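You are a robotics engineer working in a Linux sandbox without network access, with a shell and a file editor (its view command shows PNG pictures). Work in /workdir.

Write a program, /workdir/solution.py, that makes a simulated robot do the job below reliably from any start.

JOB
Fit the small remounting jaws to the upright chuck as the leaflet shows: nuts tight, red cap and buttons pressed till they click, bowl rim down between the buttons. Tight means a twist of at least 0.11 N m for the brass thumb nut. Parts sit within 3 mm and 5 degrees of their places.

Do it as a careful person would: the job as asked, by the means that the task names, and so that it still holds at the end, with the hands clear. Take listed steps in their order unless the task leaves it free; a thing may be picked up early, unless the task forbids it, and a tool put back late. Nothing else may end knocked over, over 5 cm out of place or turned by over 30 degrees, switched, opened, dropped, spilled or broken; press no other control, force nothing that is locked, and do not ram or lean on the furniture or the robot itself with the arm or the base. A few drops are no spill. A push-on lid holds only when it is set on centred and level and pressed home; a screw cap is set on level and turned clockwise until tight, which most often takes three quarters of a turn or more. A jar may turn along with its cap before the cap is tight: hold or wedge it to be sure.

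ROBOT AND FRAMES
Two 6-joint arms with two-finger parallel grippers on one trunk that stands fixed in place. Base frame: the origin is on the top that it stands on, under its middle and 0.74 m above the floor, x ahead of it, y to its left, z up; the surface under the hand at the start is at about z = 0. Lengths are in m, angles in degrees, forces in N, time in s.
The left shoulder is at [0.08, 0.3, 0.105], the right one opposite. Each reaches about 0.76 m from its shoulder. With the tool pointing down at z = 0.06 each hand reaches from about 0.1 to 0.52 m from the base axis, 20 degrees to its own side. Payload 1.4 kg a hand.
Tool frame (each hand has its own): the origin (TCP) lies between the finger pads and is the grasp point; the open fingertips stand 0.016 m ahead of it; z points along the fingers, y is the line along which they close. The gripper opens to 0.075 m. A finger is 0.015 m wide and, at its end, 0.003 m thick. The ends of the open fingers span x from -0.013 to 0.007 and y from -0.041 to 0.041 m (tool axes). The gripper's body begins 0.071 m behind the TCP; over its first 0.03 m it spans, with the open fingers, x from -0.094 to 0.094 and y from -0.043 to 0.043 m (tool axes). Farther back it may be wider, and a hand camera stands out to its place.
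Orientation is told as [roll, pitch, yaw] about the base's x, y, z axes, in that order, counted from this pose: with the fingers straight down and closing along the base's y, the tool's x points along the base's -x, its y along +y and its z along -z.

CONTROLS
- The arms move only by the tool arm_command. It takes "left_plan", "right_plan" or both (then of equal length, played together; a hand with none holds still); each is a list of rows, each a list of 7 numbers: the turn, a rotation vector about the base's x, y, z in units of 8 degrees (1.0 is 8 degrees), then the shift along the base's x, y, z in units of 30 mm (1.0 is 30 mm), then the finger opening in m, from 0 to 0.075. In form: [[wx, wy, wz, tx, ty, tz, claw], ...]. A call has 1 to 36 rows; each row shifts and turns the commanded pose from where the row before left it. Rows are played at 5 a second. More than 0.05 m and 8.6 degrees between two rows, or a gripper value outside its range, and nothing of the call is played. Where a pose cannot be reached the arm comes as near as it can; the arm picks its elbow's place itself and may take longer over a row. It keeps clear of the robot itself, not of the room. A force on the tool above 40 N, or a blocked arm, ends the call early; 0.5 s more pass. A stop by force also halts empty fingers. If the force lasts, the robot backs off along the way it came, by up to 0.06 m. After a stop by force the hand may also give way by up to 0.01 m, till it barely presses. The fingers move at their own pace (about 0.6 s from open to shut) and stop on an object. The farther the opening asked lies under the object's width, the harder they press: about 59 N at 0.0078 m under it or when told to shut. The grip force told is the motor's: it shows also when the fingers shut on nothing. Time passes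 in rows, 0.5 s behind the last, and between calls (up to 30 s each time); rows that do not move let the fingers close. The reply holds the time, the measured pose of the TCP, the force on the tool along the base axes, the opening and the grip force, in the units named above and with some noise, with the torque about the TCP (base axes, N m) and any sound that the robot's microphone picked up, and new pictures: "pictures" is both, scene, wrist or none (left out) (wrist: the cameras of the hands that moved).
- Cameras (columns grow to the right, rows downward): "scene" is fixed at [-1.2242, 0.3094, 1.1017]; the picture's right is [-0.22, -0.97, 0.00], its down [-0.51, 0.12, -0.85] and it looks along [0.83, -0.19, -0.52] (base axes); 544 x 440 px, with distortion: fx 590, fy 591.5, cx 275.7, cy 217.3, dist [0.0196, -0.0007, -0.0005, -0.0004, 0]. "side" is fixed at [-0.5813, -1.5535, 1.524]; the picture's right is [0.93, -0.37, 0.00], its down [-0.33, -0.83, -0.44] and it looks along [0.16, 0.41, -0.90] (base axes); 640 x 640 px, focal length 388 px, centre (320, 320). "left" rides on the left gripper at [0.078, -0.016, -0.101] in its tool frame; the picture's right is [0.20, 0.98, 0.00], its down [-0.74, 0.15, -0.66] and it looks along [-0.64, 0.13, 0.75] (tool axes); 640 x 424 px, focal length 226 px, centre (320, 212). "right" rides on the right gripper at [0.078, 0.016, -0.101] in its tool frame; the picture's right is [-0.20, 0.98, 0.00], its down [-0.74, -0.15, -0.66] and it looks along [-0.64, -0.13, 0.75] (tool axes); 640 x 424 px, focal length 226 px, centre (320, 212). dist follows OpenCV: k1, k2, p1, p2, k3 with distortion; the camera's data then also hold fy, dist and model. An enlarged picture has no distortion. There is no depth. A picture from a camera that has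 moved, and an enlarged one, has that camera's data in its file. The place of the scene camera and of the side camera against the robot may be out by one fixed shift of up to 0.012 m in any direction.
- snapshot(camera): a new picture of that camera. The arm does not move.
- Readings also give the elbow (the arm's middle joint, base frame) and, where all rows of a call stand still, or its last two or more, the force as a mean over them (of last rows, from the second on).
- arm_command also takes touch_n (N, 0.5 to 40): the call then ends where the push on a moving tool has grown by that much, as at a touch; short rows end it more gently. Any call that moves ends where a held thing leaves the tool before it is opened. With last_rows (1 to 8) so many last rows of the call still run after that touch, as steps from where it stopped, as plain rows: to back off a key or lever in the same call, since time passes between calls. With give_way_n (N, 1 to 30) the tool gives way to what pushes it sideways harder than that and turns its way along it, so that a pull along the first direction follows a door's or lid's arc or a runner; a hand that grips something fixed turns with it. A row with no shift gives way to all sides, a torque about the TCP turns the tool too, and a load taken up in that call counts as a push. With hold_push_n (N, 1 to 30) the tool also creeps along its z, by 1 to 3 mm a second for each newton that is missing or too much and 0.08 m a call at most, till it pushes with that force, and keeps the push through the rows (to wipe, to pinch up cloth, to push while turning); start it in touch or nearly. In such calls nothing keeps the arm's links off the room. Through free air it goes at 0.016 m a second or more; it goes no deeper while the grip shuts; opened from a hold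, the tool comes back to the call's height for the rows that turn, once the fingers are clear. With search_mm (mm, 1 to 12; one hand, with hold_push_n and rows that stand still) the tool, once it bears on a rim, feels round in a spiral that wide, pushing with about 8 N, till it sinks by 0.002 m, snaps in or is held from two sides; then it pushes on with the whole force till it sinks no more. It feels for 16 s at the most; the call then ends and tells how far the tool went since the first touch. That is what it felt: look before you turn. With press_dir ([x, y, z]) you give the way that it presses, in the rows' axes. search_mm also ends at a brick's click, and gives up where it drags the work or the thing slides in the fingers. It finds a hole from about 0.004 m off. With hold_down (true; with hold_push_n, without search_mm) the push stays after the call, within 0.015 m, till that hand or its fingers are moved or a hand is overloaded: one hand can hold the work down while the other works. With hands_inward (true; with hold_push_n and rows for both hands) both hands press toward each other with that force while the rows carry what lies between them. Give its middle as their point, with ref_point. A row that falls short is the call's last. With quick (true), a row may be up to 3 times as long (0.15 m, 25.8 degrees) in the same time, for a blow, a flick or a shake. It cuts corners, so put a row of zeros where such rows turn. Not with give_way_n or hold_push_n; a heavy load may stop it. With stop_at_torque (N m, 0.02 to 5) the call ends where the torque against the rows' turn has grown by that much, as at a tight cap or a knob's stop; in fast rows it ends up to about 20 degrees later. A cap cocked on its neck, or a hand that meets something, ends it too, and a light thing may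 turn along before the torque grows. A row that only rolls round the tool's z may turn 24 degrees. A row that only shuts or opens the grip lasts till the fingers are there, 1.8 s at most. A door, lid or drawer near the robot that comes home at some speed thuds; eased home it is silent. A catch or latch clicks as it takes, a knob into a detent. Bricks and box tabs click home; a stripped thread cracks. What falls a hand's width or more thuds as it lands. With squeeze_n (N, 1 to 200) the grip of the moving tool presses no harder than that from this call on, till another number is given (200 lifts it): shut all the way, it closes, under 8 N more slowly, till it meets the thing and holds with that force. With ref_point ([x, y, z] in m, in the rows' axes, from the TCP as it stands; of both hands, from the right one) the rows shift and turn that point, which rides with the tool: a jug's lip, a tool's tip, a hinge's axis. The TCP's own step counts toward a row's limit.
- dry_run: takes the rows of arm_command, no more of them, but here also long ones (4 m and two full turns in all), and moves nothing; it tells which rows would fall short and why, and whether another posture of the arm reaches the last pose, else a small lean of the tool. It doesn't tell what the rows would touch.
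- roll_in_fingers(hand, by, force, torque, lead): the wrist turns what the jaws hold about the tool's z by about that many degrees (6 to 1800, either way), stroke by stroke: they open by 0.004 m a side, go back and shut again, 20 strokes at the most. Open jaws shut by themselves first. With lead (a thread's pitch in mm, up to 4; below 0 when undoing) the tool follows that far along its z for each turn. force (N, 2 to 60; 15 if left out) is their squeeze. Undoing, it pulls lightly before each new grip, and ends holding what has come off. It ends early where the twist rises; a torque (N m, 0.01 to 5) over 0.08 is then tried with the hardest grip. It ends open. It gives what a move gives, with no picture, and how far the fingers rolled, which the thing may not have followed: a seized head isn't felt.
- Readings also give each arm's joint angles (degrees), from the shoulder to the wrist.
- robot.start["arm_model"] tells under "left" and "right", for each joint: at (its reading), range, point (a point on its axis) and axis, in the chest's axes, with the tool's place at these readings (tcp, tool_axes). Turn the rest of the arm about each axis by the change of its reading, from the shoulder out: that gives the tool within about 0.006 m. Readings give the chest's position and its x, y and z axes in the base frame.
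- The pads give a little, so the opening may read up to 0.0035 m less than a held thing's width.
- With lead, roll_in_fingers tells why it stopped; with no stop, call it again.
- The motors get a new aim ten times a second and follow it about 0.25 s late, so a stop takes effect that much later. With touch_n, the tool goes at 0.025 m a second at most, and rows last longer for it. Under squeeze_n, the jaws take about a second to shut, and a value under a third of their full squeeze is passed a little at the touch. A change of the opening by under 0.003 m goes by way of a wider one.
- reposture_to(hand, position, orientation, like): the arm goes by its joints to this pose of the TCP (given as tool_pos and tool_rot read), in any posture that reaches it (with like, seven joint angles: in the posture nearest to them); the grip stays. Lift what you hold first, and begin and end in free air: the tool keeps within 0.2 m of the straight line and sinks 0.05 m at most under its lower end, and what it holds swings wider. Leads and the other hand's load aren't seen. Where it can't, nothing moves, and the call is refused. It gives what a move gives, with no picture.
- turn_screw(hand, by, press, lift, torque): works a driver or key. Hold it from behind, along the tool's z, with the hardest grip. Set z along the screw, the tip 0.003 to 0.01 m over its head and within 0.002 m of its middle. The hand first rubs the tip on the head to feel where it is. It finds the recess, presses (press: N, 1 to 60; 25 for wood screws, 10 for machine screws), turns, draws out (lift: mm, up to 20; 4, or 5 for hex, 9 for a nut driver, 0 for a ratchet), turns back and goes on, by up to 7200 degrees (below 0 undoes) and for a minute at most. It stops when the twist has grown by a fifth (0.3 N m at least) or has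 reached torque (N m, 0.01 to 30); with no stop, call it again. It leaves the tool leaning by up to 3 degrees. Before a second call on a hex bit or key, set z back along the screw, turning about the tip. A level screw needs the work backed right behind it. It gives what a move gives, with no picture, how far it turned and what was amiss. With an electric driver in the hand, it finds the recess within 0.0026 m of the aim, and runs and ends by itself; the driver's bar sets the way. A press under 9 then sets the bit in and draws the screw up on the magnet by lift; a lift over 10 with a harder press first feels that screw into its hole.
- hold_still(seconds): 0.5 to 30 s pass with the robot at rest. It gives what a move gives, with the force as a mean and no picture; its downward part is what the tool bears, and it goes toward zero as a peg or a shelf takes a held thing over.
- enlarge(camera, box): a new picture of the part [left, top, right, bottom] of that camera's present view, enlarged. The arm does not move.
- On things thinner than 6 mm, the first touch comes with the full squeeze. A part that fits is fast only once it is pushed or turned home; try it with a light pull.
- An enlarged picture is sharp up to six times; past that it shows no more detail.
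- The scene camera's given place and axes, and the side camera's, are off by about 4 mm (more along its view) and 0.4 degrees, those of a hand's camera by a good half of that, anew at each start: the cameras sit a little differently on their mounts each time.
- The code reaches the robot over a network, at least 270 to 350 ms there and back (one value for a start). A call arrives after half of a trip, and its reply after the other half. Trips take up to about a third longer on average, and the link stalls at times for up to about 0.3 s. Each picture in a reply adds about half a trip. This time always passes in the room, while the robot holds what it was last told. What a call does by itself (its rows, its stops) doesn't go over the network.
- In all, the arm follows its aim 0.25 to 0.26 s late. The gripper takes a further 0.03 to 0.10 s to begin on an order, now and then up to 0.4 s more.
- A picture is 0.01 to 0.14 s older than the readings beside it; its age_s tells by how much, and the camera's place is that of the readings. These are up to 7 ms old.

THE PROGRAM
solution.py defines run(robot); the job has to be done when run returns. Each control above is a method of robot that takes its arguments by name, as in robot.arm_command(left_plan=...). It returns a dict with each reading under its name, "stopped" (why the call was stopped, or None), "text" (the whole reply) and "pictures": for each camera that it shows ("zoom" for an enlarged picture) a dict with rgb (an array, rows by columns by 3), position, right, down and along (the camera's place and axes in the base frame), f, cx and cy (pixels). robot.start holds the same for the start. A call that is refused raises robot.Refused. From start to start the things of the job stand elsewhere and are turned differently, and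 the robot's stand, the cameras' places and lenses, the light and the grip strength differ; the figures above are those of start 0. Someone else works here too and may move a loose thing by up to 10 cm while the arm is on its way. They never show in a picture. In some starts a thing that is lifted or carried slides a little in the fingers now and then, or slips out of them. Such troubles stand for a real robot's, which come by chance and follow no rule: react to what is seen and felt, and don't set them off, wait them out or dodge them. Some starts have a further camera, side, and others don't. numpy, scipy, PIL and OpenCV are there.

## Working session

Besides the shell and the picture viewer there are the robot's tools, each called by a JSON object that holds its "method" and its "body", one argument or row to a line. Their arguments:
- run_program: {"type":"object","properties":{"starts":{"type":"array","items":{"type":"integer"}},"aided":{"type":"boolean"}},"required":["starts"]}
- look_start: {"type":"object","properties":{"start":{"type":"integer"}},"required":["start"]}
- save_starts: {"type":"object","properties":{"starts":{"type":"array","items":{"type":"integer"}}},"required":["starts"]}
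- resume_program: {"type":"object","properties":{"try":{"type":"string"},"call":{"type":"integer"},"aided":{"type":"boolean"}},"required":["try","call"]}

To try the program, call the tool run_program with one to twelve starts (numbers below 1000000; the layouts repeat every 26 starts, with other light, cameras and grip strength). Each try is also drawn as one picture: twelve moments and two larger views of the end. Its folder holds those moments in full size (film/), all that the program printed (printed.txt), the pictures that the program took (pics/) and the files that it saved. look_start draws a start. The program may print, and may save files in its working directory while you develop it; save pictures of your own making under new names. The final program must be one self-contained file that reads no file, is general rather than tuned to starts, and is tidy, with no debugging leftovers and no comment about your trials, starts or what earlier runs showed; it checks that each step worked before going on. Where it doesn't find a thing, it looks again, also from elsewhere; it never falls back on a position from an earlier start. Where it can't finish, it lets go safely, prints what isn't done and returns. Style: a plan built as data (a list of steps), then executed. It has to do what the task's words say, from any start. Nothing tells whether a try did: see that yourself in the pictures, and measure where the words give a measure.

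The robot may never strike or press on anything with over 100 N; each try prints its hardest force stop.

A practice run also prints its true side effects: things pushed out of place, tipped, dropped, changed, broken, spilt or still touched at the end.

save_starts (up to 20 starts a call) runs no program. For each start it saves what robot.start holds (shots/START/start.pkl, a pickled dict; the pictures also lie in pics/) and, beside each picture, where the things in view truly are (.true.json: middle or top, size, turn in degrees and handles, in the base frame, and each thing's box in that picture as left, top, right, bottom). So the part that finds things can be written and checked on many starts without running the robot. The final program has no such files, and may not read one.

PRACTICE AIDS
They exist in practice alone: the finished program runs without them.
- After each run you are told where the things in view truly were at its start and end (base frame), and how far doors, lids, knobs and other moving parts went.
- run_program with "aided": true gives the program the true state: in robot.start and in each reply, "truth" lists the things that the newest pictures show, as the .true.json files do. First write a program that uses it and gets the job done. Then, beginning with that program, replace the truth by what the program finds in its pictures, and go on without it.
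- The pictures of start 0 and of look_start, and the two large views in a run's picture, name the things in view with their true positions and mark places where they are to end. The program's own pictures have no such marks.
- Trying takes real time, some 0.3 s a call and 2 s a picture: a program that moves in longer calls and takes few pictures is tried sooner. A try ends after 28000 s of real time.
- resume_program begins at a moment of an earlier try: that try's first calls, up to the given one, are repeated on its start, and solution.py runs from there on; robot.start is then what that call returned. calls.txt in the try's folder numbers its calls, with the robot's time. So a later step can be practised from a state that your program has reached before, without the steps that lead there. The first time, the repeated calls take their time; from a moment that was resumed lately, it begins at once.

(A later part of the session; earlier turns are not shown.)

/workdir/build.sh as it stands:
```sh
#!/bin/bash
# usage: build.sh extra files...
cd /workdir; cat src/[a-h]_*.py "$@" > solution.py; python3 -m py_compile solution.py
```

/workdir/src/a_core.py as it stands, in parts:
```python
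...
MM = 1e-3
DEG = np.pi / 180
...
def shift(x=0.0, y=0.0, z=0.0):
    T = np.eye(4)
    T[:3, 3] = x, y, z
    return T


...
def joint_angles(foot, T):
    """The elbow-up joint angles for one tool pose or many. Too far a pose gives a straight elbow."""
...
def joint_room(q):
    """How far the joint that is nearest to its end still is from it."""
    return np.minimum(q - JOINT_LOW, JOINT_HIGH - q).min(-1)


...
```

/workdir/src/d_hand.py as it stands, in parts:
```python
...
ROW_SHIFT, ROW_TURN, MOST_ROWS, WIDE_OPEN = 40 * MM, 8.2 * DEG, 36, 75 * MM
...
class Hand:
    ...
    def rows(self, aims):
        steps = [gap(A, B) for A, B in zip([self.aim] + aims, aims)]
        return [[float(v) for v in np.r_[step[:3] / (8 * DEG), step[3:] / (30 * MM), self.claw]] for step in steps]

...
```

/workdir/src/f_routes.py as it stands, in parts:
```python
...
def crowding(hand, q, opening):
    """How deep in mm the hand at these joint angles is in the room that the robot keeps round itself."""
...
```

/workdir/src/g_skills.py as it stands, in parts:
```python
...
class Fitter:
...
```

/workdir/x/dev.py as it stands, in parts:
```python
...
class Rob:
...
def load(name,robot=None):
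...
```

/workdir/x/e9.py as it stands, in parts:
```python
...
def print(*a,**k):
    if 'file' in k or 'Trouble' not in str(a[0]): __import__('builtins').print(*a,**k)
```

```bash
cd /workdir && cat src/e_world.py; cat x/e13.py; cat x/e11.py | head -30
```

```text
# ---------------------------------------------------------------- what stands where

STOCK = {BOARD: 1, QUARTER: 4, BOWL: 1, CHUCK: 1, CAP: 1, NUT: 4, BUTTON: 8}
SMALL = (CAP, NUT, BUTTON)
TURNS = {BOARD: np.arange(0, 180, 10) * DEG, QUARTER: np.arange(0, 360, 12) * DEG}
SIGHT = sizes(0.12, 0.12)
REACH = 0.68
LEANS_AT_REST = {CAP: (0, 61, 121), NUT: (46, 90, 135, 180), BUTTON: (45, 90, 135, 180), QUARTER: (), BOWL: ()}

# A fallen part rests on a level surface or is propped on something. For each case: how far it
# may be from the first guess, the doubt that is left after a fit, and how much less likely it is.
RESTS = [(sizes([1, 1, 12], [8, 8, 0.5]), sizes([1, 1, 0.01], 0.3), 0.0),
         (sizes(15, 10), sizes([4, 4, 0.01], [0.3, 0.3, 4]), 0.08)]


def ways_to_lie(shape):
    """Poses in which a part that has fallen may lie on a level surface, with its middle over the origin."""
    poses = [turn(2, yaw) @ turn(1, angle * DEG) @ turn(2, -yaw) @ shift(*-shape.middle)
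             for angle in LEANS_AT_REST[shape] for yaw in (np.arange(0, 360, 30) * DEG if angle % 180 else [0])]
    return [raised(T, -carry(T, shape.points)[:, 2].min()) for T in poses]


class World:
    def __init__(self, robot):
        self.errors = Errors()
        self.sounds = []
        self.hands = []
        self.hands += [Hand(robot, name, self.errors, self.sounds, self.hands) for name in HANDS]
        self.things = []
        self.fitted = []
        self.last_seen = {}
        self.failures = []
        self.table = Grid(10 * MM)
        low, high = (extreme([hand.read[:2, 3] for hand in self.hands], axis=0) for extreme in (np.min, np.max))
        x, y, _ = np.moveaxis(self.table.points(), -1, 0)
        self.table.values[(x < high[0] + 0.03) & (y > low[1] - 0.08) & (y < high[1] + 0.08)] = 1

    def all_of(self, shape):
        return [thing for thing in self.things if thing.shape is shape]

    def on_chuck(self, shape):
        return [part for part in self.fitted if part.shape is shape]

    @property
    def chuck(self):
        return self.all_of(CHUCK)[0]

    def missing(self, shape):
        known = self.things + self.fitted + [hand.held for hand in self.hands if hand.held]
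        return STOCK[shape] - sum(thing.shape is shape for thing in known)

    @staticmethod
    def on(board, thing):
        local = carry(inv(board.pose), thing.centre)
        return thing is not board and local[2] > BOARD_TOP and all(abs(local[:2]) < board.shape.points.max(0)[:2])

    def with_parts(self, thing):
        """The thing, and for the chuck all that is fitted to it."""
        return [thing] + [part.within(thing.pose) for part in self.fitted if thing.shape is CHUCK]

    def everything(self, but=None):
        return [piece for thing in self.things if thing is not but for piece in self.with_parts(thing)]

    def around(self, hand, thing):
        """All that may hide the thing from this hand's camera."""
        eye = hand.camera[:3, 3]
        between = np.linspace(eye, thing.centre, 8)
        size = np.ptp(thing.shape.points[:, 1]) / 2 + 0.04 * (thing.shape is CHUCK) + 0.02
        return hand.body() + [other for other in self.everything(but=thing)
                              if apart(between, other.centre).min() < size + np.ptp(other.shape.points[:, 1]) / 2]

    def relief(self, but=None, plus=()):
        bases = [Thing(CHUCK_BASE, shift(*chuck.pose[:2, 3])) for chuck in self.all_of(CHUCK)]
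        return Grid(2 * MM).pile(self.everything(but) + bases + list(plus))

    def unknown(self):
        """How deep each cell lies in the area where no table has been seen, and where a wall may stand."""
        free = (self.table.values > 0) | (Grid(self.table.cell).pile(self.everything()).values > 0)
        free |= ndimage.binary_closing(free, iterations=4)
        depth = Grid(self.table.cell)
        depth.values = ndimage.distance_transform_edt(~free) * depth.cell
        return depth

    def add(self, thing, doubt):
        self.things.append(thing)
        self.errors.add(thing, doubt)

    def remove(self, thing):
        self.last_seen[thing.shape] = thing.centre
        self.things.remove(thing)
        self.errors.remove(thing)

    def look(self, hand, thing, stray=0.0, least=0.5, fewest=20):
        """Fits the thing in the hand's picture, which corrects the places of both. It may have strayed that far."""
        hand.see()
        errors, camera, pivot = self.errors, hand.camera, shift(*thing.centre)
        pieces, others, entries = self.with_parts(thing), self.around(hand, thing), errors.entries(thing)
        turns = thing.shape in TURNS or thing.shape is CHUCK or lean(thing.pose) > 20 * DEG
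        errors.loosen(entries, np.array([0, 0, stray / 0.1 * turns, stray, stray, 0]))
        effect = np.zeros((6, len(errors.state)))
        effect[:, hand.entries] = -lever(thing.centre - hand.tool[:3, 3]) @ hand.effect(hand.read)
        effect[:, entries] = np.eye(6)

        def expected():
            return effect @ errors.spread @ effect.T + np.diag(SIGHT ** 2)

        prior, found = expected(), NO_FIT
        doubt = np.sqrt(np.diag(prior))
        if doubt[3:5].max() < 1.5 * MM:
            found = fit(hand.pictures, camera, pieces, others, pivot, prior, FINE_REACHES)
        if found.quality < least + 0.1:
            count = min(int(doubt[2] / DEG), 18 if thing.shape is CHUCK else 6) * turns
            extent = np.clip(3 * doubt[3:5].max(), 10 * MM, 20 * MM if thing.shape in SMALL else 36 * MM)
            start = scan(hand.pictures[0], camera, pieces, others, pivot, extent, max(2 * MM, extent / 14),
                         np.arange(-count, count + 1) * 2.5 * DEG)
            surprise = np.maximum(norm(start[3:]) / 2 - doubt[3:5].max(), 0) * np.array([0, 0, 0, 1, 1, 1])
            wide = prior + np.diag(surprise ** 2)
            second = fit(hand.pictures, camera, pieces, others, pivot, wide, (5, 4) + FINE_REACHES, start)
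            if second.quality > max(found.quality + 0.05, least):
                errors.loosen(hand.entries[-6:], surprise)
                prior, found = expected(), second
        if found.quality < least or found.count < fewest:
            return False
        errors.learn(effect, prior, found)
        for known in self.things:
            entries, pivot = errors.entries(known), shift(*known.centre)
            known.pose = pivot @ twist(errors.state[entries]) @ inv(pivot) @ known.pose
            errors.state[entries] = 0
        return True

    def measure(self, hand, part, doubt):
        """Fits one part of those on the chuck by itself, after a look at the whole chuck."""
        frame = self.chuck.pose
        thing = part.within(frame)
        others = hand.body() + [other.within(frame) for other in self.fitted if other is not part]
        pivot = thing.pose @ shift(*part.shape.middle)
        found = fit(hand.pictures, hand.camera, [thing], others, pivot, np.diag(doubt ** 2), FINE_REACHES)
        if found.quality > 0.5 and found.count >= 15:
            part.pose = inv(frame) @ pivot @ twist(found.change) @ inv(pivot) @ thing.pose
        return found.quality > 0.5 and found.count >= 15

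    def in_view(self, hand, thing):
        camera = hand.camera
        ahead = thing.centre - camera[:3, 3]
        return (0.03 < ahead @ camera[:3, 2] and norm(ahead) < 0.42
                and hand.pictures[0].inside(hand.pictures[0].project(camera, thing.centre), 10))

    def take_bearings(self, hand):
        """Fits the large things that show in the hand's picture."""
        hand.see()
        for thing in [t for t in self.things if t.shape not in SMALL and self.in_view(hand, t)]:
            self.look(hand, thing, least=0.6)

    def doubles(self, thing):
        """Whether a like thing is already known at this one's place."""
        size = max(0.45 * np.ptp(thing.shape.points[:, 1]), 15 * MM)
        return any(other is not thing and other.shape is thing.shape and apart(other.centre, thing.centre) < size
                   for other in self.everything())

    def how_it_lies(self, hand, shape, spot, upright):
        """The pose near the spot in which a part that may have fallen matches best, and its doubt."""
        hand.see(carry(spot, box((-1, 1), (-1, 1), (0, 1)) / MM * np.ptp(shape.points, axis=0).max() * 0.7))
        others, matches = self.around(hand, Thing(shape, spot @ upright)), []
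        for pose in [upright] + ways_to_lie(shape):
            thing = Thing(shape, spot @ pose)
            pivot = shift(*thing.centre)
            start = scan(hand.pictures[-1], hand.camera, [thing], others, pivot, 10 * MM, 2 * MM)
            for leeway, doubt, handicap in RESTS:
                found = fit(hand.pictures, hand.camera, [thing], others, pivot, np.diag(leeway ** 2),
                            (5, 4) + FINE_REACHES, start)
                merit = found.quality * found.count / (found.count + 15) - handicap + 0.03 * (pose is upright)
                matches.append((merit, pivot @ twist(found.change) @ inv(pivot) @ thing.pose, doubt))
        return max(matches, key=lambda match: match[0])[1:]

    def find(self, hand, shape):
        """Seeks in the hand's picture the things of this shape that are missing."""
        picture, astray = hand.pictures[0], shape in self.last_seen and shape in LEANS_AT_REST
        alike = likeness(picture.tints() - hand.green, shape.tint)
        supports = [self.all_of(BOARD) if shape in SMALL else []]
        supports += [[thing for thing in self.everything() if thing.shape not in SMALL]] * astray
        floors = [Grid(3 * MM if shape in SMALL else 6 * MM).pile(things) for things in supports]
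        places = np.unique(np.vstack([floor.tops() for floor in floors]), axis=0)
        places = places[(apart(places, hand.camera[:3, 3]) < 0.35)
                        & np.any([apart(places, h.foot) < REACH for h in self.hands], axis=0)]
        if astray:
            for thing in self.everything():
                places = places[~thing.hides(hand.camera[:3, 3], places + [0, 0, 12 * MM], -1 * MM)]
        elif shape in (BUTTON, CAP):
            places = places[places[:, 2] > 0]
        upright = shift(-shape.middle[0], 0, CHUCK_TOP * (shape is CHUCK))
        similar = [thing for thing in self.everything() if norm(thing.shape.tint - shape.tint) < 0.3]
        blind = picture.cover(hand.camera, hand.body() + similar)
        seen_from, yaws, misses = hand.camera, TURNS.get(shape, np.zeros(1)), 0
        for blot in blots(picture, seen_from, alike, blind, Thing(shape, upright), places, yaws):
            corrected = hand.camera @ inv(seen_from) @ blot
            spot = level(*corrected[:2, 3], blot[2, 3], heading(corrected))
            thing, doubt = Thing(shape, spot @ upright), sizes([0.15, 0.15, 0.01], 0.3)
            if self.doubles(thing):
                continue
            if astray:
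                thing.pose, doubt = self.how_it_lies(hand, shape, spot, upright)
            self.add(thing, doubt)
            whole = len(thing.edges(hand.camera[:3, 3]).points)
            seen = self.look(hand, thing, 0.1, 0.55, whole * (0.65 if shape is BOARD else 0.45))
            if not seen or self.doubles(thing):
                self.errors.remove(self.things.pop())
                misses += 1
            if misses == 4 or self.missing(shape) == 0:
                break

    def take_stock(self, hand):
        """Learns what it can from the hand's picture: missing things, and where there is bare table."""
        hand.see()
        picture = hand.pictures[0]
        if hand.green is None:
            hand.green = table_tint(picture, picture.cover(hand.camera, hand.body()[:2]))
        if hand.green is None:
            return
        self.take_bearings(hand)
        for shape in STOCK:
            if self.missing(shape) > 0 and (shape not in SMALL or self.all_of(BOARD)):
                self.find(hand, shape)
        camera, points = hand.camera, self.table.points()
        pixels = picture.project(camera, points)
        shown = picture.inside(pixels) & (norm(points - camera[:3, 3], axis=-1) < 0.5)
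        shown &= (points - camera[:3, 3]) @ camera[:3, 2] > 0.03
        tints = picture.sample(pixels, picture.tints()) - hand.green
        self.table.values[shown & (norm(tints[..., :2], axis=-1) < 0.09)] = 1


def run(robot):
    import glob
    try:
        f=resume(robot,'052_start211/step_button_489.pkl');f.goal=None;w=f.world
        for n,nut in enumerate(w.on_chuck(NUT)):
            seat=Place(level(*nut.pose[:2,3],PLY),w.chuck)
            h,stroke=Planner(w).stroke(seat.pose);g=stroke[len(stroke)//2]
            h.claw=NUT_OPEN;f.hover(h,seat.pose@g,25*MM);h.see(carry(seat.pose,NUT.points));w.look(h,w.chuck,least=.35)
            f.approach(h,seat.pose@g);h.grip(0,squeeze_n=NUT_SQUEEZE);y0=h.read
            def state(tag):
                r=h.play([h.aim],pictures='wrist');T=r['truth'];T=T['things'] if isinstance(T,dict) else T
                t=min((t for t in T if 'nut' in t['name']),key=lambda t:norm(np.array(t['centre'][:2])-seat.pose[:2,3]))
                L('NUT',n,tag,'tool %.1f'%(gap(y0,h.read)[2]/DEG),'true yaw',t['yaw'],'M',r[h.name+'_moment'][2],{k:v for k,v in t.items() if k not in('name','size','yaw','box','foot_top_z')})
            state('left by program')
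            h.follow([seat.pose@turn(2,a*DEG)@g for a in range(7,57,7)],0);state('undone')
            for tq in (.06,.11,.17,.25,.35):
                a0=gap(y0,h.read)[2]/DEG
                r=h.follow([seat.pose@turn(2,(a0-2*k)*DEG)@g for k in range(1,35)],1,stop_at_torque=tq)
                h.relax();state('stop %.2f %s'%(tq,bool(r['stopped'])))
            h.relax();h.grip(NUT_OPEN);f.rise(h,30*MM)
    except Exception:
        import traceback;L(traceback.format_exc()[-900:])
    L('END real %.0f s, pictures %d'%(_tm.time()-D.t0,D.pics))
CASES={1279.2:'044_start143/step_button_493.pkl',1212.8:'044_start128'}
def run(robot):
    import glob
    try:
        t=robot.start['t'];best=None
        for fn in glob.glob('/workdir/runs/04[24]_*/log.txt')+glob.glob('/workdir/runs/037_*/log.txt'):
            lines=open(fn).read().split('\n')
            for i,l in enumerate(lines):
                if 'heard: pop' in l and abs(float(l.split()[0])-t)<.06: best=fn,lines,i
        fn,lines,i=best;d=fn.split('/')[-2]
        f=resume(robot,d+'/'+glob.glob('/workdir/runs/'+d+'/step_button_*.pkl')[0].split('/')[-1]);f.goal=None;w=f.world
        seats=on_quarters(OUTERMOST_HOLES)(w)
        def spot(l): return np.array([float(v) for v in l.split('[')[1].split(']')[0].split()])*MM
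        def part_at(l):
            s=min(seats,key=lambda s:norm((inv(w.chuck.pose)@s.pose)[:3,3]-spot(l)));return Thing(BUTTON,inv(w.chuck.pose)@s.pose)
        for l in lines[:i]:
            if 'confirm button' in l: w.fitted.append(part_at(l))
        part=part_at(next(l for l in lines[i:] if 'confirm button' in l))
        for h in w.hands:
            h.take_in(robot.start);h.aim=h.read;h.claw=h.opening
        name=[l for l in lines[:i] if ' PUT ' in l][-1].split()[3]
        h=next(h for h in w.hands if h.name==name);h.claw=0
        h.held=Thing(BUTTON,inv(h.tool)@w.chuck.pose@part.pose)
        f.let_go(h);w.fitted.append(part);f.confirm(h,part);L('sound',h.sounds)
        f.persist(f.press_home,part)
        # light pull to test the latch
        for h in w.hands:
            if h.claw==0: break
        pose=w.chuck.pose@part.pose;how=HANDLING[BUTTON]
        c=Planner(w,w.relief(but=w.chuck)).costs(h,pose@how.spins[:,None]@how.grips,how.width+GRIP_ROOM,12*MM)
```

```bash
cd /workdir && cat > x/e14.py <<'E'


def run(robot):
    R=Rob(robot)
    st=robot.start
    print(st['text'][:900])
    if 'arm_model' not in st:
        st['arm_model']=_pk.load(open('/workdir/shots/0/start.pkl','rb'))['arm_model']
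    f=Fitter(R);w=f.world;h=w.hands[1];h.claw=h.opening
    print('q',h.q/DEG,'tool',h.read[:3,3]/MM,'crowd',crowding(h,h.q,h.opening),crowding(h,h.q,WIDE_OPEN),'left q',w.hands[0].q/DEG)
    for claw in (h.opening,WIDE_OPEN):
      h.claw=claw
      for name,v in dict(x=(1,0,0),mx=(-1,0,0),y=(0,1,0),my=(0,-1,0),z=(0,0,1)).items():
        for d in (10,40):
            T=shift(*np.array(v)*d*MM)@h.read
            t=robot.dry_run(right_plan=h.rows([T]))['text']
            print('%.3f'%claw,name,d,'crowd %.0f'%crowding(h,joint_angles(h.foot,T),claw),'room %.0f'%(joint_room(joint_angles(h.foot,T))/DEG),t[:200].replace('\n',' | ') if 'would fall' in t else 'ok')
E
./build.sh x/dev.py x/e14.py; ls shots | head -3; sed -n 165,180p runs/056_start229/calls.txt
```

```text
0
1
10
165 320.7 s arm_command
166 321.8 s dry_run
167 329.8 s arm_command
168 333.5 s arm_command
169 334.0 s enlarge
170 336.4 s arm_command
171 339.1 s arm_command
172 341.3 s arm_command
173 343.8 s arm_command
174 345.0 s arm_command
175 346.1 s arm_command
176 347.5 s arm_command
177 348.8 s arm_command
178 349.8 s arm_command
179 351.3 s arm_command
180 352.8 s arm_command
```

{"method": "resume_program", "body": {
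  "try": "056_start229",
  "call": 175
}}

```text
start 229: the program ran to its end; ended at 353 s after 20 calls; force stops 0; side effects: none; picture: runs/057_start229/film.png
truly, at the start (base frame, m): small plywood quarter middle [0.058, -0.167, 0.006], turned -168.0 degrees; small plywood quarter middle [0.312, -0.298, 0.006], turned -66.0 degrees; small plywood quarter middle [0.434, -0.295, 0.006], turned -96.0 degrees; small plywood quarter middle [0.426, 0.068, 0.006], turned -93.0 degrees; rough ash bowl middle [0.47, 0.304, 0.032], turned -55.0 degrees; red dust cap middle [0.257, 0.024, 0.023], turned -83.0 degrees; brass thumb nut middle [0.195, 0.186, 0.025], turned -83.0 degrees; black jaw button middle [0.237, 0.191, 0.021], turned -83.0 degrees; black jaw button middle [0.279, 0.196, 0.021], turned -83.0 degrees; brass thumb nut middle [0.2, 0.144, 0.025], turned -83.0 degrees; black jaw button middle [0.242, 0.149, 0.021], turned -83.0 degrees; black jaw button middle [0.284, 0.154, 0.021], turned -83.0 degrees; brass thumb nut middle [0.205, 0.103, 0.025], turned -83.0 degrees; black jaw button middle [0.247, 0.108, 0.021], turned -83.0 degrees; black jaw button middle [0.289, 0.113, 0.021], turned -83.0 degrees; brass thumb nut middle [0.21, 0.061, 0.025], turned -83.0 degrees
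truly, at the end (base frame, m): small plywood quarter middle [0.054, -0.158, 0.006], turned -153.0 degrees; small plywood quarter middle [0.24, -0.11, 0.078], turned 90.0 degrees; small plywood quarter middle [0.298, -0.052, 0.078], turned 0.0 degrees; small plywood quarter middle [0.356, -0.11, 0.078], turned -90.0 degrees; rough ash bowl middle [0.47, 0.304, 0.032], turned -55.0 degrees; red dust cap middle [0.298, -0.11, 0.069], turned -111.0 degrees; brass thumb nut middle [0.195, 0.186, 0.025], turned -83.0 degrees; black jaw button middle [0.237, 0.191, 0.021], turned -83.0 degrees; black jaw button middle [0.279, 0.196, 0.021], turned -83.0 degrees; brass thumb nut middle [0.2, 0.144, 0.025], turned -83.0 degrees; black jaw button middle [0.242, 0.149, 0.021], turned -83.0 degrees; black jaw button middle [0.284, 0.154, 0.021], turned -83.0 degrees; brass thumb nut middle [0.206, 0.102, 0.025], turned -83.0 degrees; black jaw button middle [0.247, 0.107, 0.021], turned -83.0 degrees; black jaw button middle [0.289, 0.113, 0.021], turned -83.0 degrees; brass thumb nut middle [0.211, 0.061, 0.025], turned -83.0 degrees
s z of: [90.0, 0.0]
chest position: [-0.0, 0.0002, 0.1051]
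chest axes: [[1.0, 0.0, 0.0], [0.0, 1.0, 0.0], [0.0, 0.0, 1.0]]
q [110.54 -15.67  24.58 -16.15   2.43 -28.54] tool [ -33.6 -130.   138.4] crowd -0.7405383747242666 -0.7405383747242666 left q [  1.32 -11.23 -35.09 -53.96  -3.41   4.6 ]
0.075 x 10 crowd -2 room 11 ok
0.075 x 40 crowd -13 room 10 ok
0.075 mx 10 crowd 0 room 11 right hand would fall short: row 1 (row 1: the arm would meet the robot's body; short by 0.01 m and 0.0 degrees; no clear posture reaches the last pose from here; it does with the tool turned by [-9.0
0.075 mx 40 crowd 2 room 12 right hand would fall short: row 1 (row 1: the arm would meet the robot's body; short by 0.04 m and 0.0 degrees; no clear posture reaches the last pose from here; it does with the tool turned by [-2.0
0.075 y 10 crowd 9 room 12 right hand would fall short: row 1 (row 1: the arm would meet the robot's body; short by 0.01 m and 0.0 degrees; no clear posture reaches the last pose from here; it does with the tool turned by [2.0,
0.075 y 40 crowd 39 room 13 right hand would fall short: row 1 (row 1: the arm would meet the robot's body; short by 0.04 m and 0.0 degrees; no clear posture reaches the last pose from here; it does with the tool turned by [24.0
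0.075 my 10 crowd -11 room 11 ok
0.075 my 40 crowd -41 room 8 ok
0.075 z 10 crowd -1 room 9 ok
0.075 z 40 crowd -3 room 2 ok
0.075 x 10 crowd -2 room 11 ok
0.075 x 40 crowd -13 room 10 ok
0.075 mx 10 crowd 0 room 11 right hand would fall short: row 1 (row 1: the arm would meet the robot's body; short by 0.01 m and 0.0 degrees; no clear posture reaches the last pose from here; it does with the tool turned by [-9.0
0.075 mx 40 crowd 2 room 12 right hand would fall short: row 1 (row 1: the arm would meet the robot's body; short by 0.04 m and 0.0 degrees; no clear posture reaches the last pose from here; it does with the tool turned by [-2.0
0.075 y 10 crowd 9 room 12 right hand would fall short: row 1 (row 1: the arm would meet the robot's body; short by 0.01 m and 0.0 degrees; no clear posture reaches the last pose from here; it does with the tool turned by [2.0,
0.075 y 40 crowd 39 room 13 right hand would fall short: row 1 (row 1: the arm would meet the robot's body; short by 0.04 m and 0.0 degrees; no clear posture reaches the last pose from here; it does with the tool turned by [24.0
0.075 my 10 crowd -11 room 11 ok
0.075 my 40 crowd -41 room 8 ok
0.075 z 10 crowd -1 room 9 ok
0.075 z 40 crowd -3 room 2 ok
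```

```bash
cd /workdir; cat > x/e15.py <<'E'


PLAN=PLAN[:3]
E
./build.sh x/dev.py x/e15.py; cat lg.sh; for r in 052_start203 042_start125 044_start125; do [ -f runs/$r/log.txt ] && { echo == $r; grep -E "PICK|SHOVE|shoved|TROUBLE|SET DOWN|stopover|STEP|<<" runs/$r/log.txt | grep -v heard | cut -c1-220 | head -24; }; done
```

```text
#!/bin/bash
# lg.sh run : the events of a try
grep -E "DROP|TROUBLE|GIVEUP|found|PICK|SET DOWN|SHOVE|shoved|stopover|STEP|confirm .* False|VISIT|Trace|Error" runs/$1/log.txt | grep -v "deliberate" | awk '/STEP/{p=1} p' | sed 's/ q \[.*//; s/ q\([01]\.[0-9]*\) n\([0-9]*\).*/ q\1 n\2/; s/; the commanded pose.*//; s/  */ /g; s/^ //; s/\[ /[/g; s/\. / /g; s/\.\]/]/g; s/^\(.*VISIT [a-z]* [^]]*]\).*/\1/' | cut -d' ' -f2- | cut -c1-100
== 052_start203
  71.8 #12 STEP cap
  71.8 #12 PICK right cap [262.  31.  23.] lean 0 tilt 5 q [ 58.  30.  -4. -31.   2.   3.] real 141
 118.9 #43 STEP quarter
 118.9 #43 PICK left quarter [428.  78.   6.] lean 0 tilt 12 q [-31.  40. -15. -29. -12. -57.] real 178
 163.3 #66 PICK right quarter [ 442. -287.    6.] lean 0 tilt 5 q [  8.  26.   7. -33.   6. 100.] real 211
 206.5 #88 PICK left quarter [  64. -164.    6.] lean 0 tilt 34 q [-79.  34.  -4. -43. -33. -59.] real 240
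 237.4 #101 TROUBLE a quarter has turned in the fingers
 266.3 #124 PICK right quarter [ 321. -292.    6.] lean 0 tilt 5 q [ -5.   4.  36. -42.  -3. -59.] real 292
 313.1 #148 STEP nut
 313.1 #148 PICK right nut [213.  66.  25.] lean 0 tilt 5 q [ 66.  33.  -8. -30.   2.  -5.] real 331
 353.5 #172 PICK right nut [208. 107.  25.] lean 0 tilt 5 q [ 70.  42. -23. -24.   3.   7.] real 366
 390.6 #192 PICK right nut [202. 149.  25.] lean 0 tilt 12 q [ 72.  44. -27. -29.   3.   4.] real 397
 440.1 #223 PICK right nut [196. 191.  25.] lean 0 tilt 20 q [ 74.  45. -29. -37.   2.   2.] real 437
 487.3 #252 STEP tighten
 615.0 #304    << ['stopped in row 3 (right hand): the torque grew by the amount asked; the commanded pose is now the measured one']
 623.0 #310    << ['stopped in row 2 (right hand): the torque grew by the amount asked; the commanded pose is now the measured one']
 746.8 #366    << ['stopped in row 4 (right hand): the torque grew by the amount asked; the commanded pose is now the measured one']
 755.0 #372    << ['stopped in row 3 (right hand): the torque grew by the amount asked; the commanded pose is now the measured one']
 800.7 #394    << ['stopped in row 10 (right hand): the torque grew by the amount asked; the commanded pose is now the measured one']
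 893.4 #435    << ['stopped in row 3 (right hand): the torque grew by the amount asked; the commanded pose is now the measured one']
 901.2 #441    << ['stopped in row 2 (right hand): the torque grew by the amount asked; the commanded pose is now the measured one']
1024.4 #497    << ['stopped in row 4 (right hand): the torque grew by the amount asked; the commanded pose is now the measured one']
1035.4 #505    << ['stopped in row 3 (right hand): the torque grew by the amount asked; the commanded pose is now the measured one']
1039.9 #509 STEP button
== 044_start125
  69.7 #12 STEP cap
  69.7 #12 PICK right cap [261.  26.  23.] lean 0 tilt 5 q [ 58.  30.  -4. -31.   2.   3.] real 124
 103.4 #32 STEP quarter
 103.4 #32 PICK right quarter [ 315. -294.    6.] lean 0 tilt 5 q [ -5.   3.  36. -42.  -3. -59.] real 164
 153.5 #64 PICK right quarter [429.  71.   6.] lean 0 tilt 20 q [ 43.  55. -43. -28.  15.  44.] real 223
 197.7 #92 PICK right quarter [ 436. -291.    6.] lean 0 tilt 5 q [  4.  27.   5. -34.   7.  82.] real 276
 205.5 #96 TROUBLE a quarter is not where it was
 209.6 #98 PICK left quarter [  61. -165.    6.] lean 0 tilt 34 q [-79.  34.  -4. -44. -33. -58.] real 288
 255.2 #121 PICK right quarter [ 419. -345.    6.] lean 0 tilt 5 q [-13.  23.  11. -35.  -3. -86.] real 335
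 298.9 #142 STEP nut
 298.9 #142 PICK right nut [213.  63.  25.] lean 0 tilt 5 q [ 66.  33.  -8. -30.   2.  -4.] real 379
 334.7 #162 PICK right nut [208. 105.  25.] lean 0 tilt 5 q [ 70.  42. -23. -24.   3.   7.] real 418
 378.2 #189 PICK right nut [203. 147.  25.] lean 0 tilt 12 q [ 72.  44. -27. -29.   3.   5.] real 468
 394.7 #198 TROUBLE the right hand doesn't get to its place
 396.7 #200 PICK right nut [203. 147.  25.] lean 0 tilt 12 q [ 72.  44. -28. -28.  -4. -25.] real 479
 438.2 #226 PICK right nut [198. 189.  25.] lean 0 tilt 20 q [ 75.  47. -32. -33.  -8. -27.] real 531
 482.1 #253 STEP tighten
 599.7 #304    << ['stopped in row 4 (right hand): the torque grew by the amount asked; the commanded pose is now the measured one']
 608.1 #310    << ['stopped in row 3 (right hand): the torque grew by the amount asked; the commanded pose is now the measured one']
 727.1 #362    << ['stopped in row 12 (right hand): the torque grew by the amount asked; the commanded pose is now the measured one']
 738.0 #369    << ['stopped in row 3 (right hand): the torque grew by the amount asked; the commanded pose is now the measured one']
 860.3 #424    << ['stopped in row 5 (right hand): the torque grew by the amount asked; the commanded pose is now the measured one']
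 868.2 #430    << ['stopped in row 3 (right hand): the torque grew by the amount asked; the commanded pose is now the measured one']
 987.4 #485    << ['stopped in row 4 (right hand): the torque grew by the amount asked; the commanded pose is now the measured one']
```

{"method": "run_program", "body": {
  "starts": [229,47,73,99]
}}

```text
start 229: the program ran to its end; ended at 305 s after 145 calls; force stops 0; side effects: none; picture: runs/058_start229/film.png
truly, at the start (base frame, m): small plywood quarter middle [0.058, -0.167, 0.006], turned -168.0 degrees; small plywood quarter middle [0.312, -0.298, 0.006], turned -66.0 degrees; small plywood quarter middle [0.434, -0.295, 0.006], turned -96.0 degrees; small plywood quarter middle [0.426, 0.068, 0.006], turned -93.0 degrees; rough ash bowl middle [0.47, 0.304, 0.032], turned -55.0 degrees; red dust cap middle [0.257, 0.024, 0.023], turned -83.0 degrees; brass thumb nut middle [0.195, 0.186, 0.025], turned -83.0 degrees; black jaw button middle [0.237, 0.191, 0.021], turned -83.0 degrees; black jaw button middle [0.279, 0.196, 0.021], turned -83.0 degrees; brass thumb nut middle [0.2, 0.144, 0.025], turned -83.0 degrees; black jaw button middle [0.242, 0.149, 0.021], turned -83.0 degrees; black jaw button middle [0.284, 0.154, 0.021], turned -83.0 degrees; brass thumb nut middle [0.205, 0.103, 0.025], turned -83.0 degrees; black jaw button middle [0.247, 0.108, 0.021], turned -83.0 degrees; black jaw button middle [0.289, 0.113, 0.021], turned -83.0 degrees; brass thumb nut middle [0.21, 0.061, 0.025], turned -83.0 degrees
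truly, at the end (base frame, m): small plywood quarter middle [0.356, -0.11, 0.078], turned -90.0 degrees; small plywood quarter middle [0.298, -0.052, 0.078], turned 0.0 degrees; small plywood quarter middle [0.24, -0.11, 0.078], turned 90.0 degrees; small plywood quarter middle [0.298, -0.168, 0.078], turned -180.0 degrees; rough ash bowl middle [0.47, 0.304, 0.032], turned -55.0 degrees; red dust cap middle [0.298, -0.11, 0.069], turned -111.0 degrees; brass thumb nut middle [0.195, 0.186, 0.025], turned -83.0 degrees; black jaw button middle [0.237, 0.191, 0.021], turned -83.0 degrees; black jaw button middle [0.279, 0.196, 0.021], turned -83.0 degrees; brass thumb nut middle [0.2, 0.144, 0.025], turned -83.0 degrees; black jaw button middle [0.242, 0.149, 0.021], turned -83.0 degrees; black jaw button middle [0.284, 0.154, 0.021], turned -83.0 degrees; brass thumb nut middle [0.205, 0.102, 0.025], turned -83.0 degrees; black jaw button middle [0.247, 0.107, 0.021], turned -83.0 degrees; black jaw button middle [0.289, 0.113, 0.021], turned -83.0 degrees; brass thumb nut middle [0.21, 0.061, 0.025], turned -83.0 degrees
Trouble: a quarter has turned in the fingers
All steps are done.

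start 47: the program ran to its end; ended at 323 s after 144 calls; force stops 0; side effects: none; picture: runs/058_start47/film.png
truly, at the start (base frame, m): small plywood quarter middle [0.058, -0.167, 0.006], turned -168.0 degrees; small plywood quarter middle [0.312, -0.298, 0.006], turned -66.0 degrees; small plywood quarter middle [0.434, -0.295, 0.006], turned -96.0 degrees; small plywood quarter middle [0.426, 0.068, 0.006], turned -93.0 degrees; rough ash bowl middle [0.47, 0.304, 0.032], turned -55.0 degrees; button board middle [0.247, 0.108, 0.009], turned -83.0 degrees; leaflet middle [0.593, -0.11, 0.133], turned -90.0 degrees; padauk wedge middle [0.313, -0.565, 0.012], turned -90.0 degrees; maple wedge middle [0.243, -0.565, 0.012], turned -90.0 degrees; walnut floor disc middle [0.453, -0.6, 0.012], turned -90.0 degrees; maple wedge middle [0.313, -0.65, 0.012], turned -90.0 degrees; walnut wedge middle [0.243, -0.65, 0.012], turned -90.0 degrees
truly, at the end (base frame, m): small plywood quarter middle [0.356, -0.11, 0.078], turned -90.0 degrees; small plywood quarter middle [0.298, -0.052, 0.078], turned 0.0 degrees; small plywood quarter middle [0.24, -0.11, 0.078], turned 90.0 degrees; small plywood quarter middle [0.298, -0.168, 0.078], turned 180.0 degrees; rough ash bowl middle [0.47, 0.304, 0.032], turned -55.0 degrees; red dust cap middle [0.298, -0.11, 0.069], turned -112.0 degrees
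Trouble: a quarter doesn't show in the fingers as it should
All steps are done.

start 73: the program ran to its end; ended at 967 s after 525 calls; force stops 0; side effects: none; picture: runs/058_start73/film.png
truly, at the start (base frame, m): small plywood quarter middle [0.058, -0.167, 0.006], turned -168.0 degrees; small plywood quarter middle [0.312, -0.298, 0.006], turned -66.0 degrees; small plywood quarter middle [0.434, -0.295, 0.006], turned -96.0 degrees; small plywood quarter middle [0.426, 0.068, 0.006], turned -93.0 degrees; rough ash bowl middle [0.47, 0.304, 0.032], turned -55.0 degrees; red dust cap middle [0.257, 0.024, 0.023], turned -83.0 degrees; brass thumb nut middle [0.195, 0.186, 0.025], turned -83.0 degrees; black jaw button middle [0.237, 0.191, 0.021], turned -83.0 degrees; black jaw button middle [0.279, 0.196, 0.021], turned -83.0 degrees; brass thumb nut middle [0.2, 0.144, 0.025], turned -83.0 degrees; black jaw button middle [0.242, 0.149, 0.021], turned -83.0 degrees; black jaw button middle [0.284, 0.154, 0.021], turned -83.0 degrees; brass thumb nut middle [0.205, 0.103, 0.025], turned -83.0 degrees; black jaw button middle [0.247, 0.108, 0.021], turned -83.0 degrees; black jaw button middle [0.289, 0.113, 0.021], turned -83.0 degrees; brass thumb nut middle [0.21, 0.061, 0.025], turned -83.0 degrees
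truly, at the end (base frame, m): small plywood quarter middle [0.298, -0.168, 0.078], turned -180.0 degrees; small plywood quarter middle [0.298, -0.052, 0.078], turned 0.0 degrees; small plywood quarter middle [0.24, -0.11, 0.079], turned 90.0 degrees; small plywood quarter middle [0.458, 0.156, 0.006], turned -39.0 degrees; rough ash bowl middle [0.47, 0.304, 0.032], turned -55.0 degrees; red dust cap middle [0.298, -0.11, 0.069], turned -86.0 degrees; brass thumb nut middle [0.195, 0.186, 0.025], turned -83.0 degrees; black jaw button middle [0.237, 0.19, 0.021], turned -83.0 degrees; black jaw button middle [0.278, 0.195, 0.021], turned -83.0 degrees; brass thumb nut middle [0.2, 0.144, 0.025], turned -83.0 degrees; black jaw button middle [0.242, 0.149, 0.021], turned -83.0 degrees; black jaw button middle [0.283, 0.153, 0.021], turned -83.0 degrees; brass thumb nut middle [0.205, 0.102, 0.025], turned -83.0 degrees; black jaw button middle [0.246, 0.107, 0.021], turned -83.0 degrees; black jaw button middle [0.288, 0.112, 0.021], turned -83.0 degrees; brass thumb nut middle [0.209, 0.06, 0.025], turned -83.0 degrees
Trouble: a cap is not where it was
Trouble: a quarter has turned in the fingers
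Trouble: the chuck doesn't show as it should
Trouble: the chuck doesn't show as it should
Trouble: the chuck doesn't show as it should
Trouble: the chuck doesn't show as it should
Trouble: the chuck doesn't show as it should
Trouble: the chuck doesn't show as it should
Trouble: the chuck doesn't show as it should
Trouble: the chuck doesn't show as it should
Trouble: the chuck doesn't show as it should
Trouble: the chuck doesn't show as it should
Trouble: the chuck doesn't show as it should
Trouble: the chuck doesn't show as it should
Trouble: the chuck doesn't show as it should
Trouble: the chuck doesn't show as it should
Trouble: the chuck doesn't show as it should
Trouble: the chuck doesn't show as it should
Trouble: the chuck doesn't show as it should
Trouble: the chuck doesn't show as it should
Trouble: the chuck doesn't show as it should
Trouble: the chuck doesn't show as it should
Trouble: the chuck doesn't show as it should
Trouble: the chuck doesn't show as it should
Trouble: the chuck doesn't show as it should
Trouble: the chuck doesn't show as it should
Trouble: the chuck doesn't show as it should
Gave up: the trouble doesn't go away. Not done: set the four quarters on their studs and pins

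start 99: the program ran to its end; ended at 294 s after 137 calls; force stops 0; side effects: none; picture: runs/058_start99/film.png
truly, at the start (base frame, m): small plywood quarter middle [0.058, -0.167, 0.006], turned -168.0 degrees; small plywood quarter middle [0.312, -0.298, 0.006], turned -66.0 degrees; small plywood quarter middle [0.434, -0.295, 0.006], turned -96.0 degrees; small plywood quarter middle [0.426, 0.068, 0.006], turned -93.0 degrees; rough ash bowl middle [0.47, 0.304, 0.032], turned -55.0 degrees; red dust cap middle [0.257, 0.024, 0.023], turned -83.0 degrees; brass thumb nut middle [0.195, 0.186, 0.025], turned -83.0 degrees; black jaw button middle [0.237, 0.191, 0.021], turned -83.0 degrees; black jaw button middle [0.279, 0.196, 0.021], turned -83.0 degrees; brass thumb nut middle [0.2, 0.144, 0.025], turned -83.0 degrees; black jaw button middle [0.242, 0.149, 0.021], turned -83.0 degrees; black jaw button middle [0.284, 0.154, 0.021], turned -83.0 degrees; brass thumb nut middle [0.205, 0.103, 0.025], turned -83.0 degrees; black jaw button middle [0.247, 0.108, 0.021], turned -83.0 degrees; black jaw button middle [0.289, 0.113, 0.021], turned -83.0 degrees; brass thumb nut middle [0.21, 0.061, 0.025], turned -83.0 degrees
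truly, at the end (base frame, m): small plywood quarter middle [0.356, -0.11, 0.078], turned -90.0 degrees; small plywood quarter middle [0.298, -0.052, 0.078], turned 0.0 degrees; small plywood quarter middle [0.24, -0.11, 0.078], turned 90.0 degrees; small plywood quarter middle [0.298, -0.168, 0.078], turned -180.0 degrees; rough ash bowl middle [0.47, 0.304, 0.032], turned -55.0 degrees; red dust cap middle [0.298, -0.11, 0.069], turned -97.0 degrees; brass thumb nut middle [0.195, 0.186, 0.025], turned -83.0 degrees; black jaw button middle [0.237, 0.191, 0.021], turned -83.0 degrees; black jaw button middle [0.279, 0.196, 0.021], turned -83.0 degrees; brass thumb nut middle [0.2, 0.144, 0.025], turned -83.0 degrees; black jaw button middle [0.242, 0.149, 0.021], turned -82.0 degrees; black jaw button middle [0.284, 0.154, 0.021], turned -83.0 degrees; brass thumb nut middle [0.206, 0.102, 0.025], turned -83.0 degrees; black jaw button middle [0.247, 0.107, 0.021], turned -83.0 degrees; black jaw button middle [0.289, 0.112, 0.021], turned -83.0 degrees; brass thumb nut middle [0.211, 0.06, 0.025], turned -83.0 degrees
Trouble: a quarter has turned in the fingers
All steps are done.
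```

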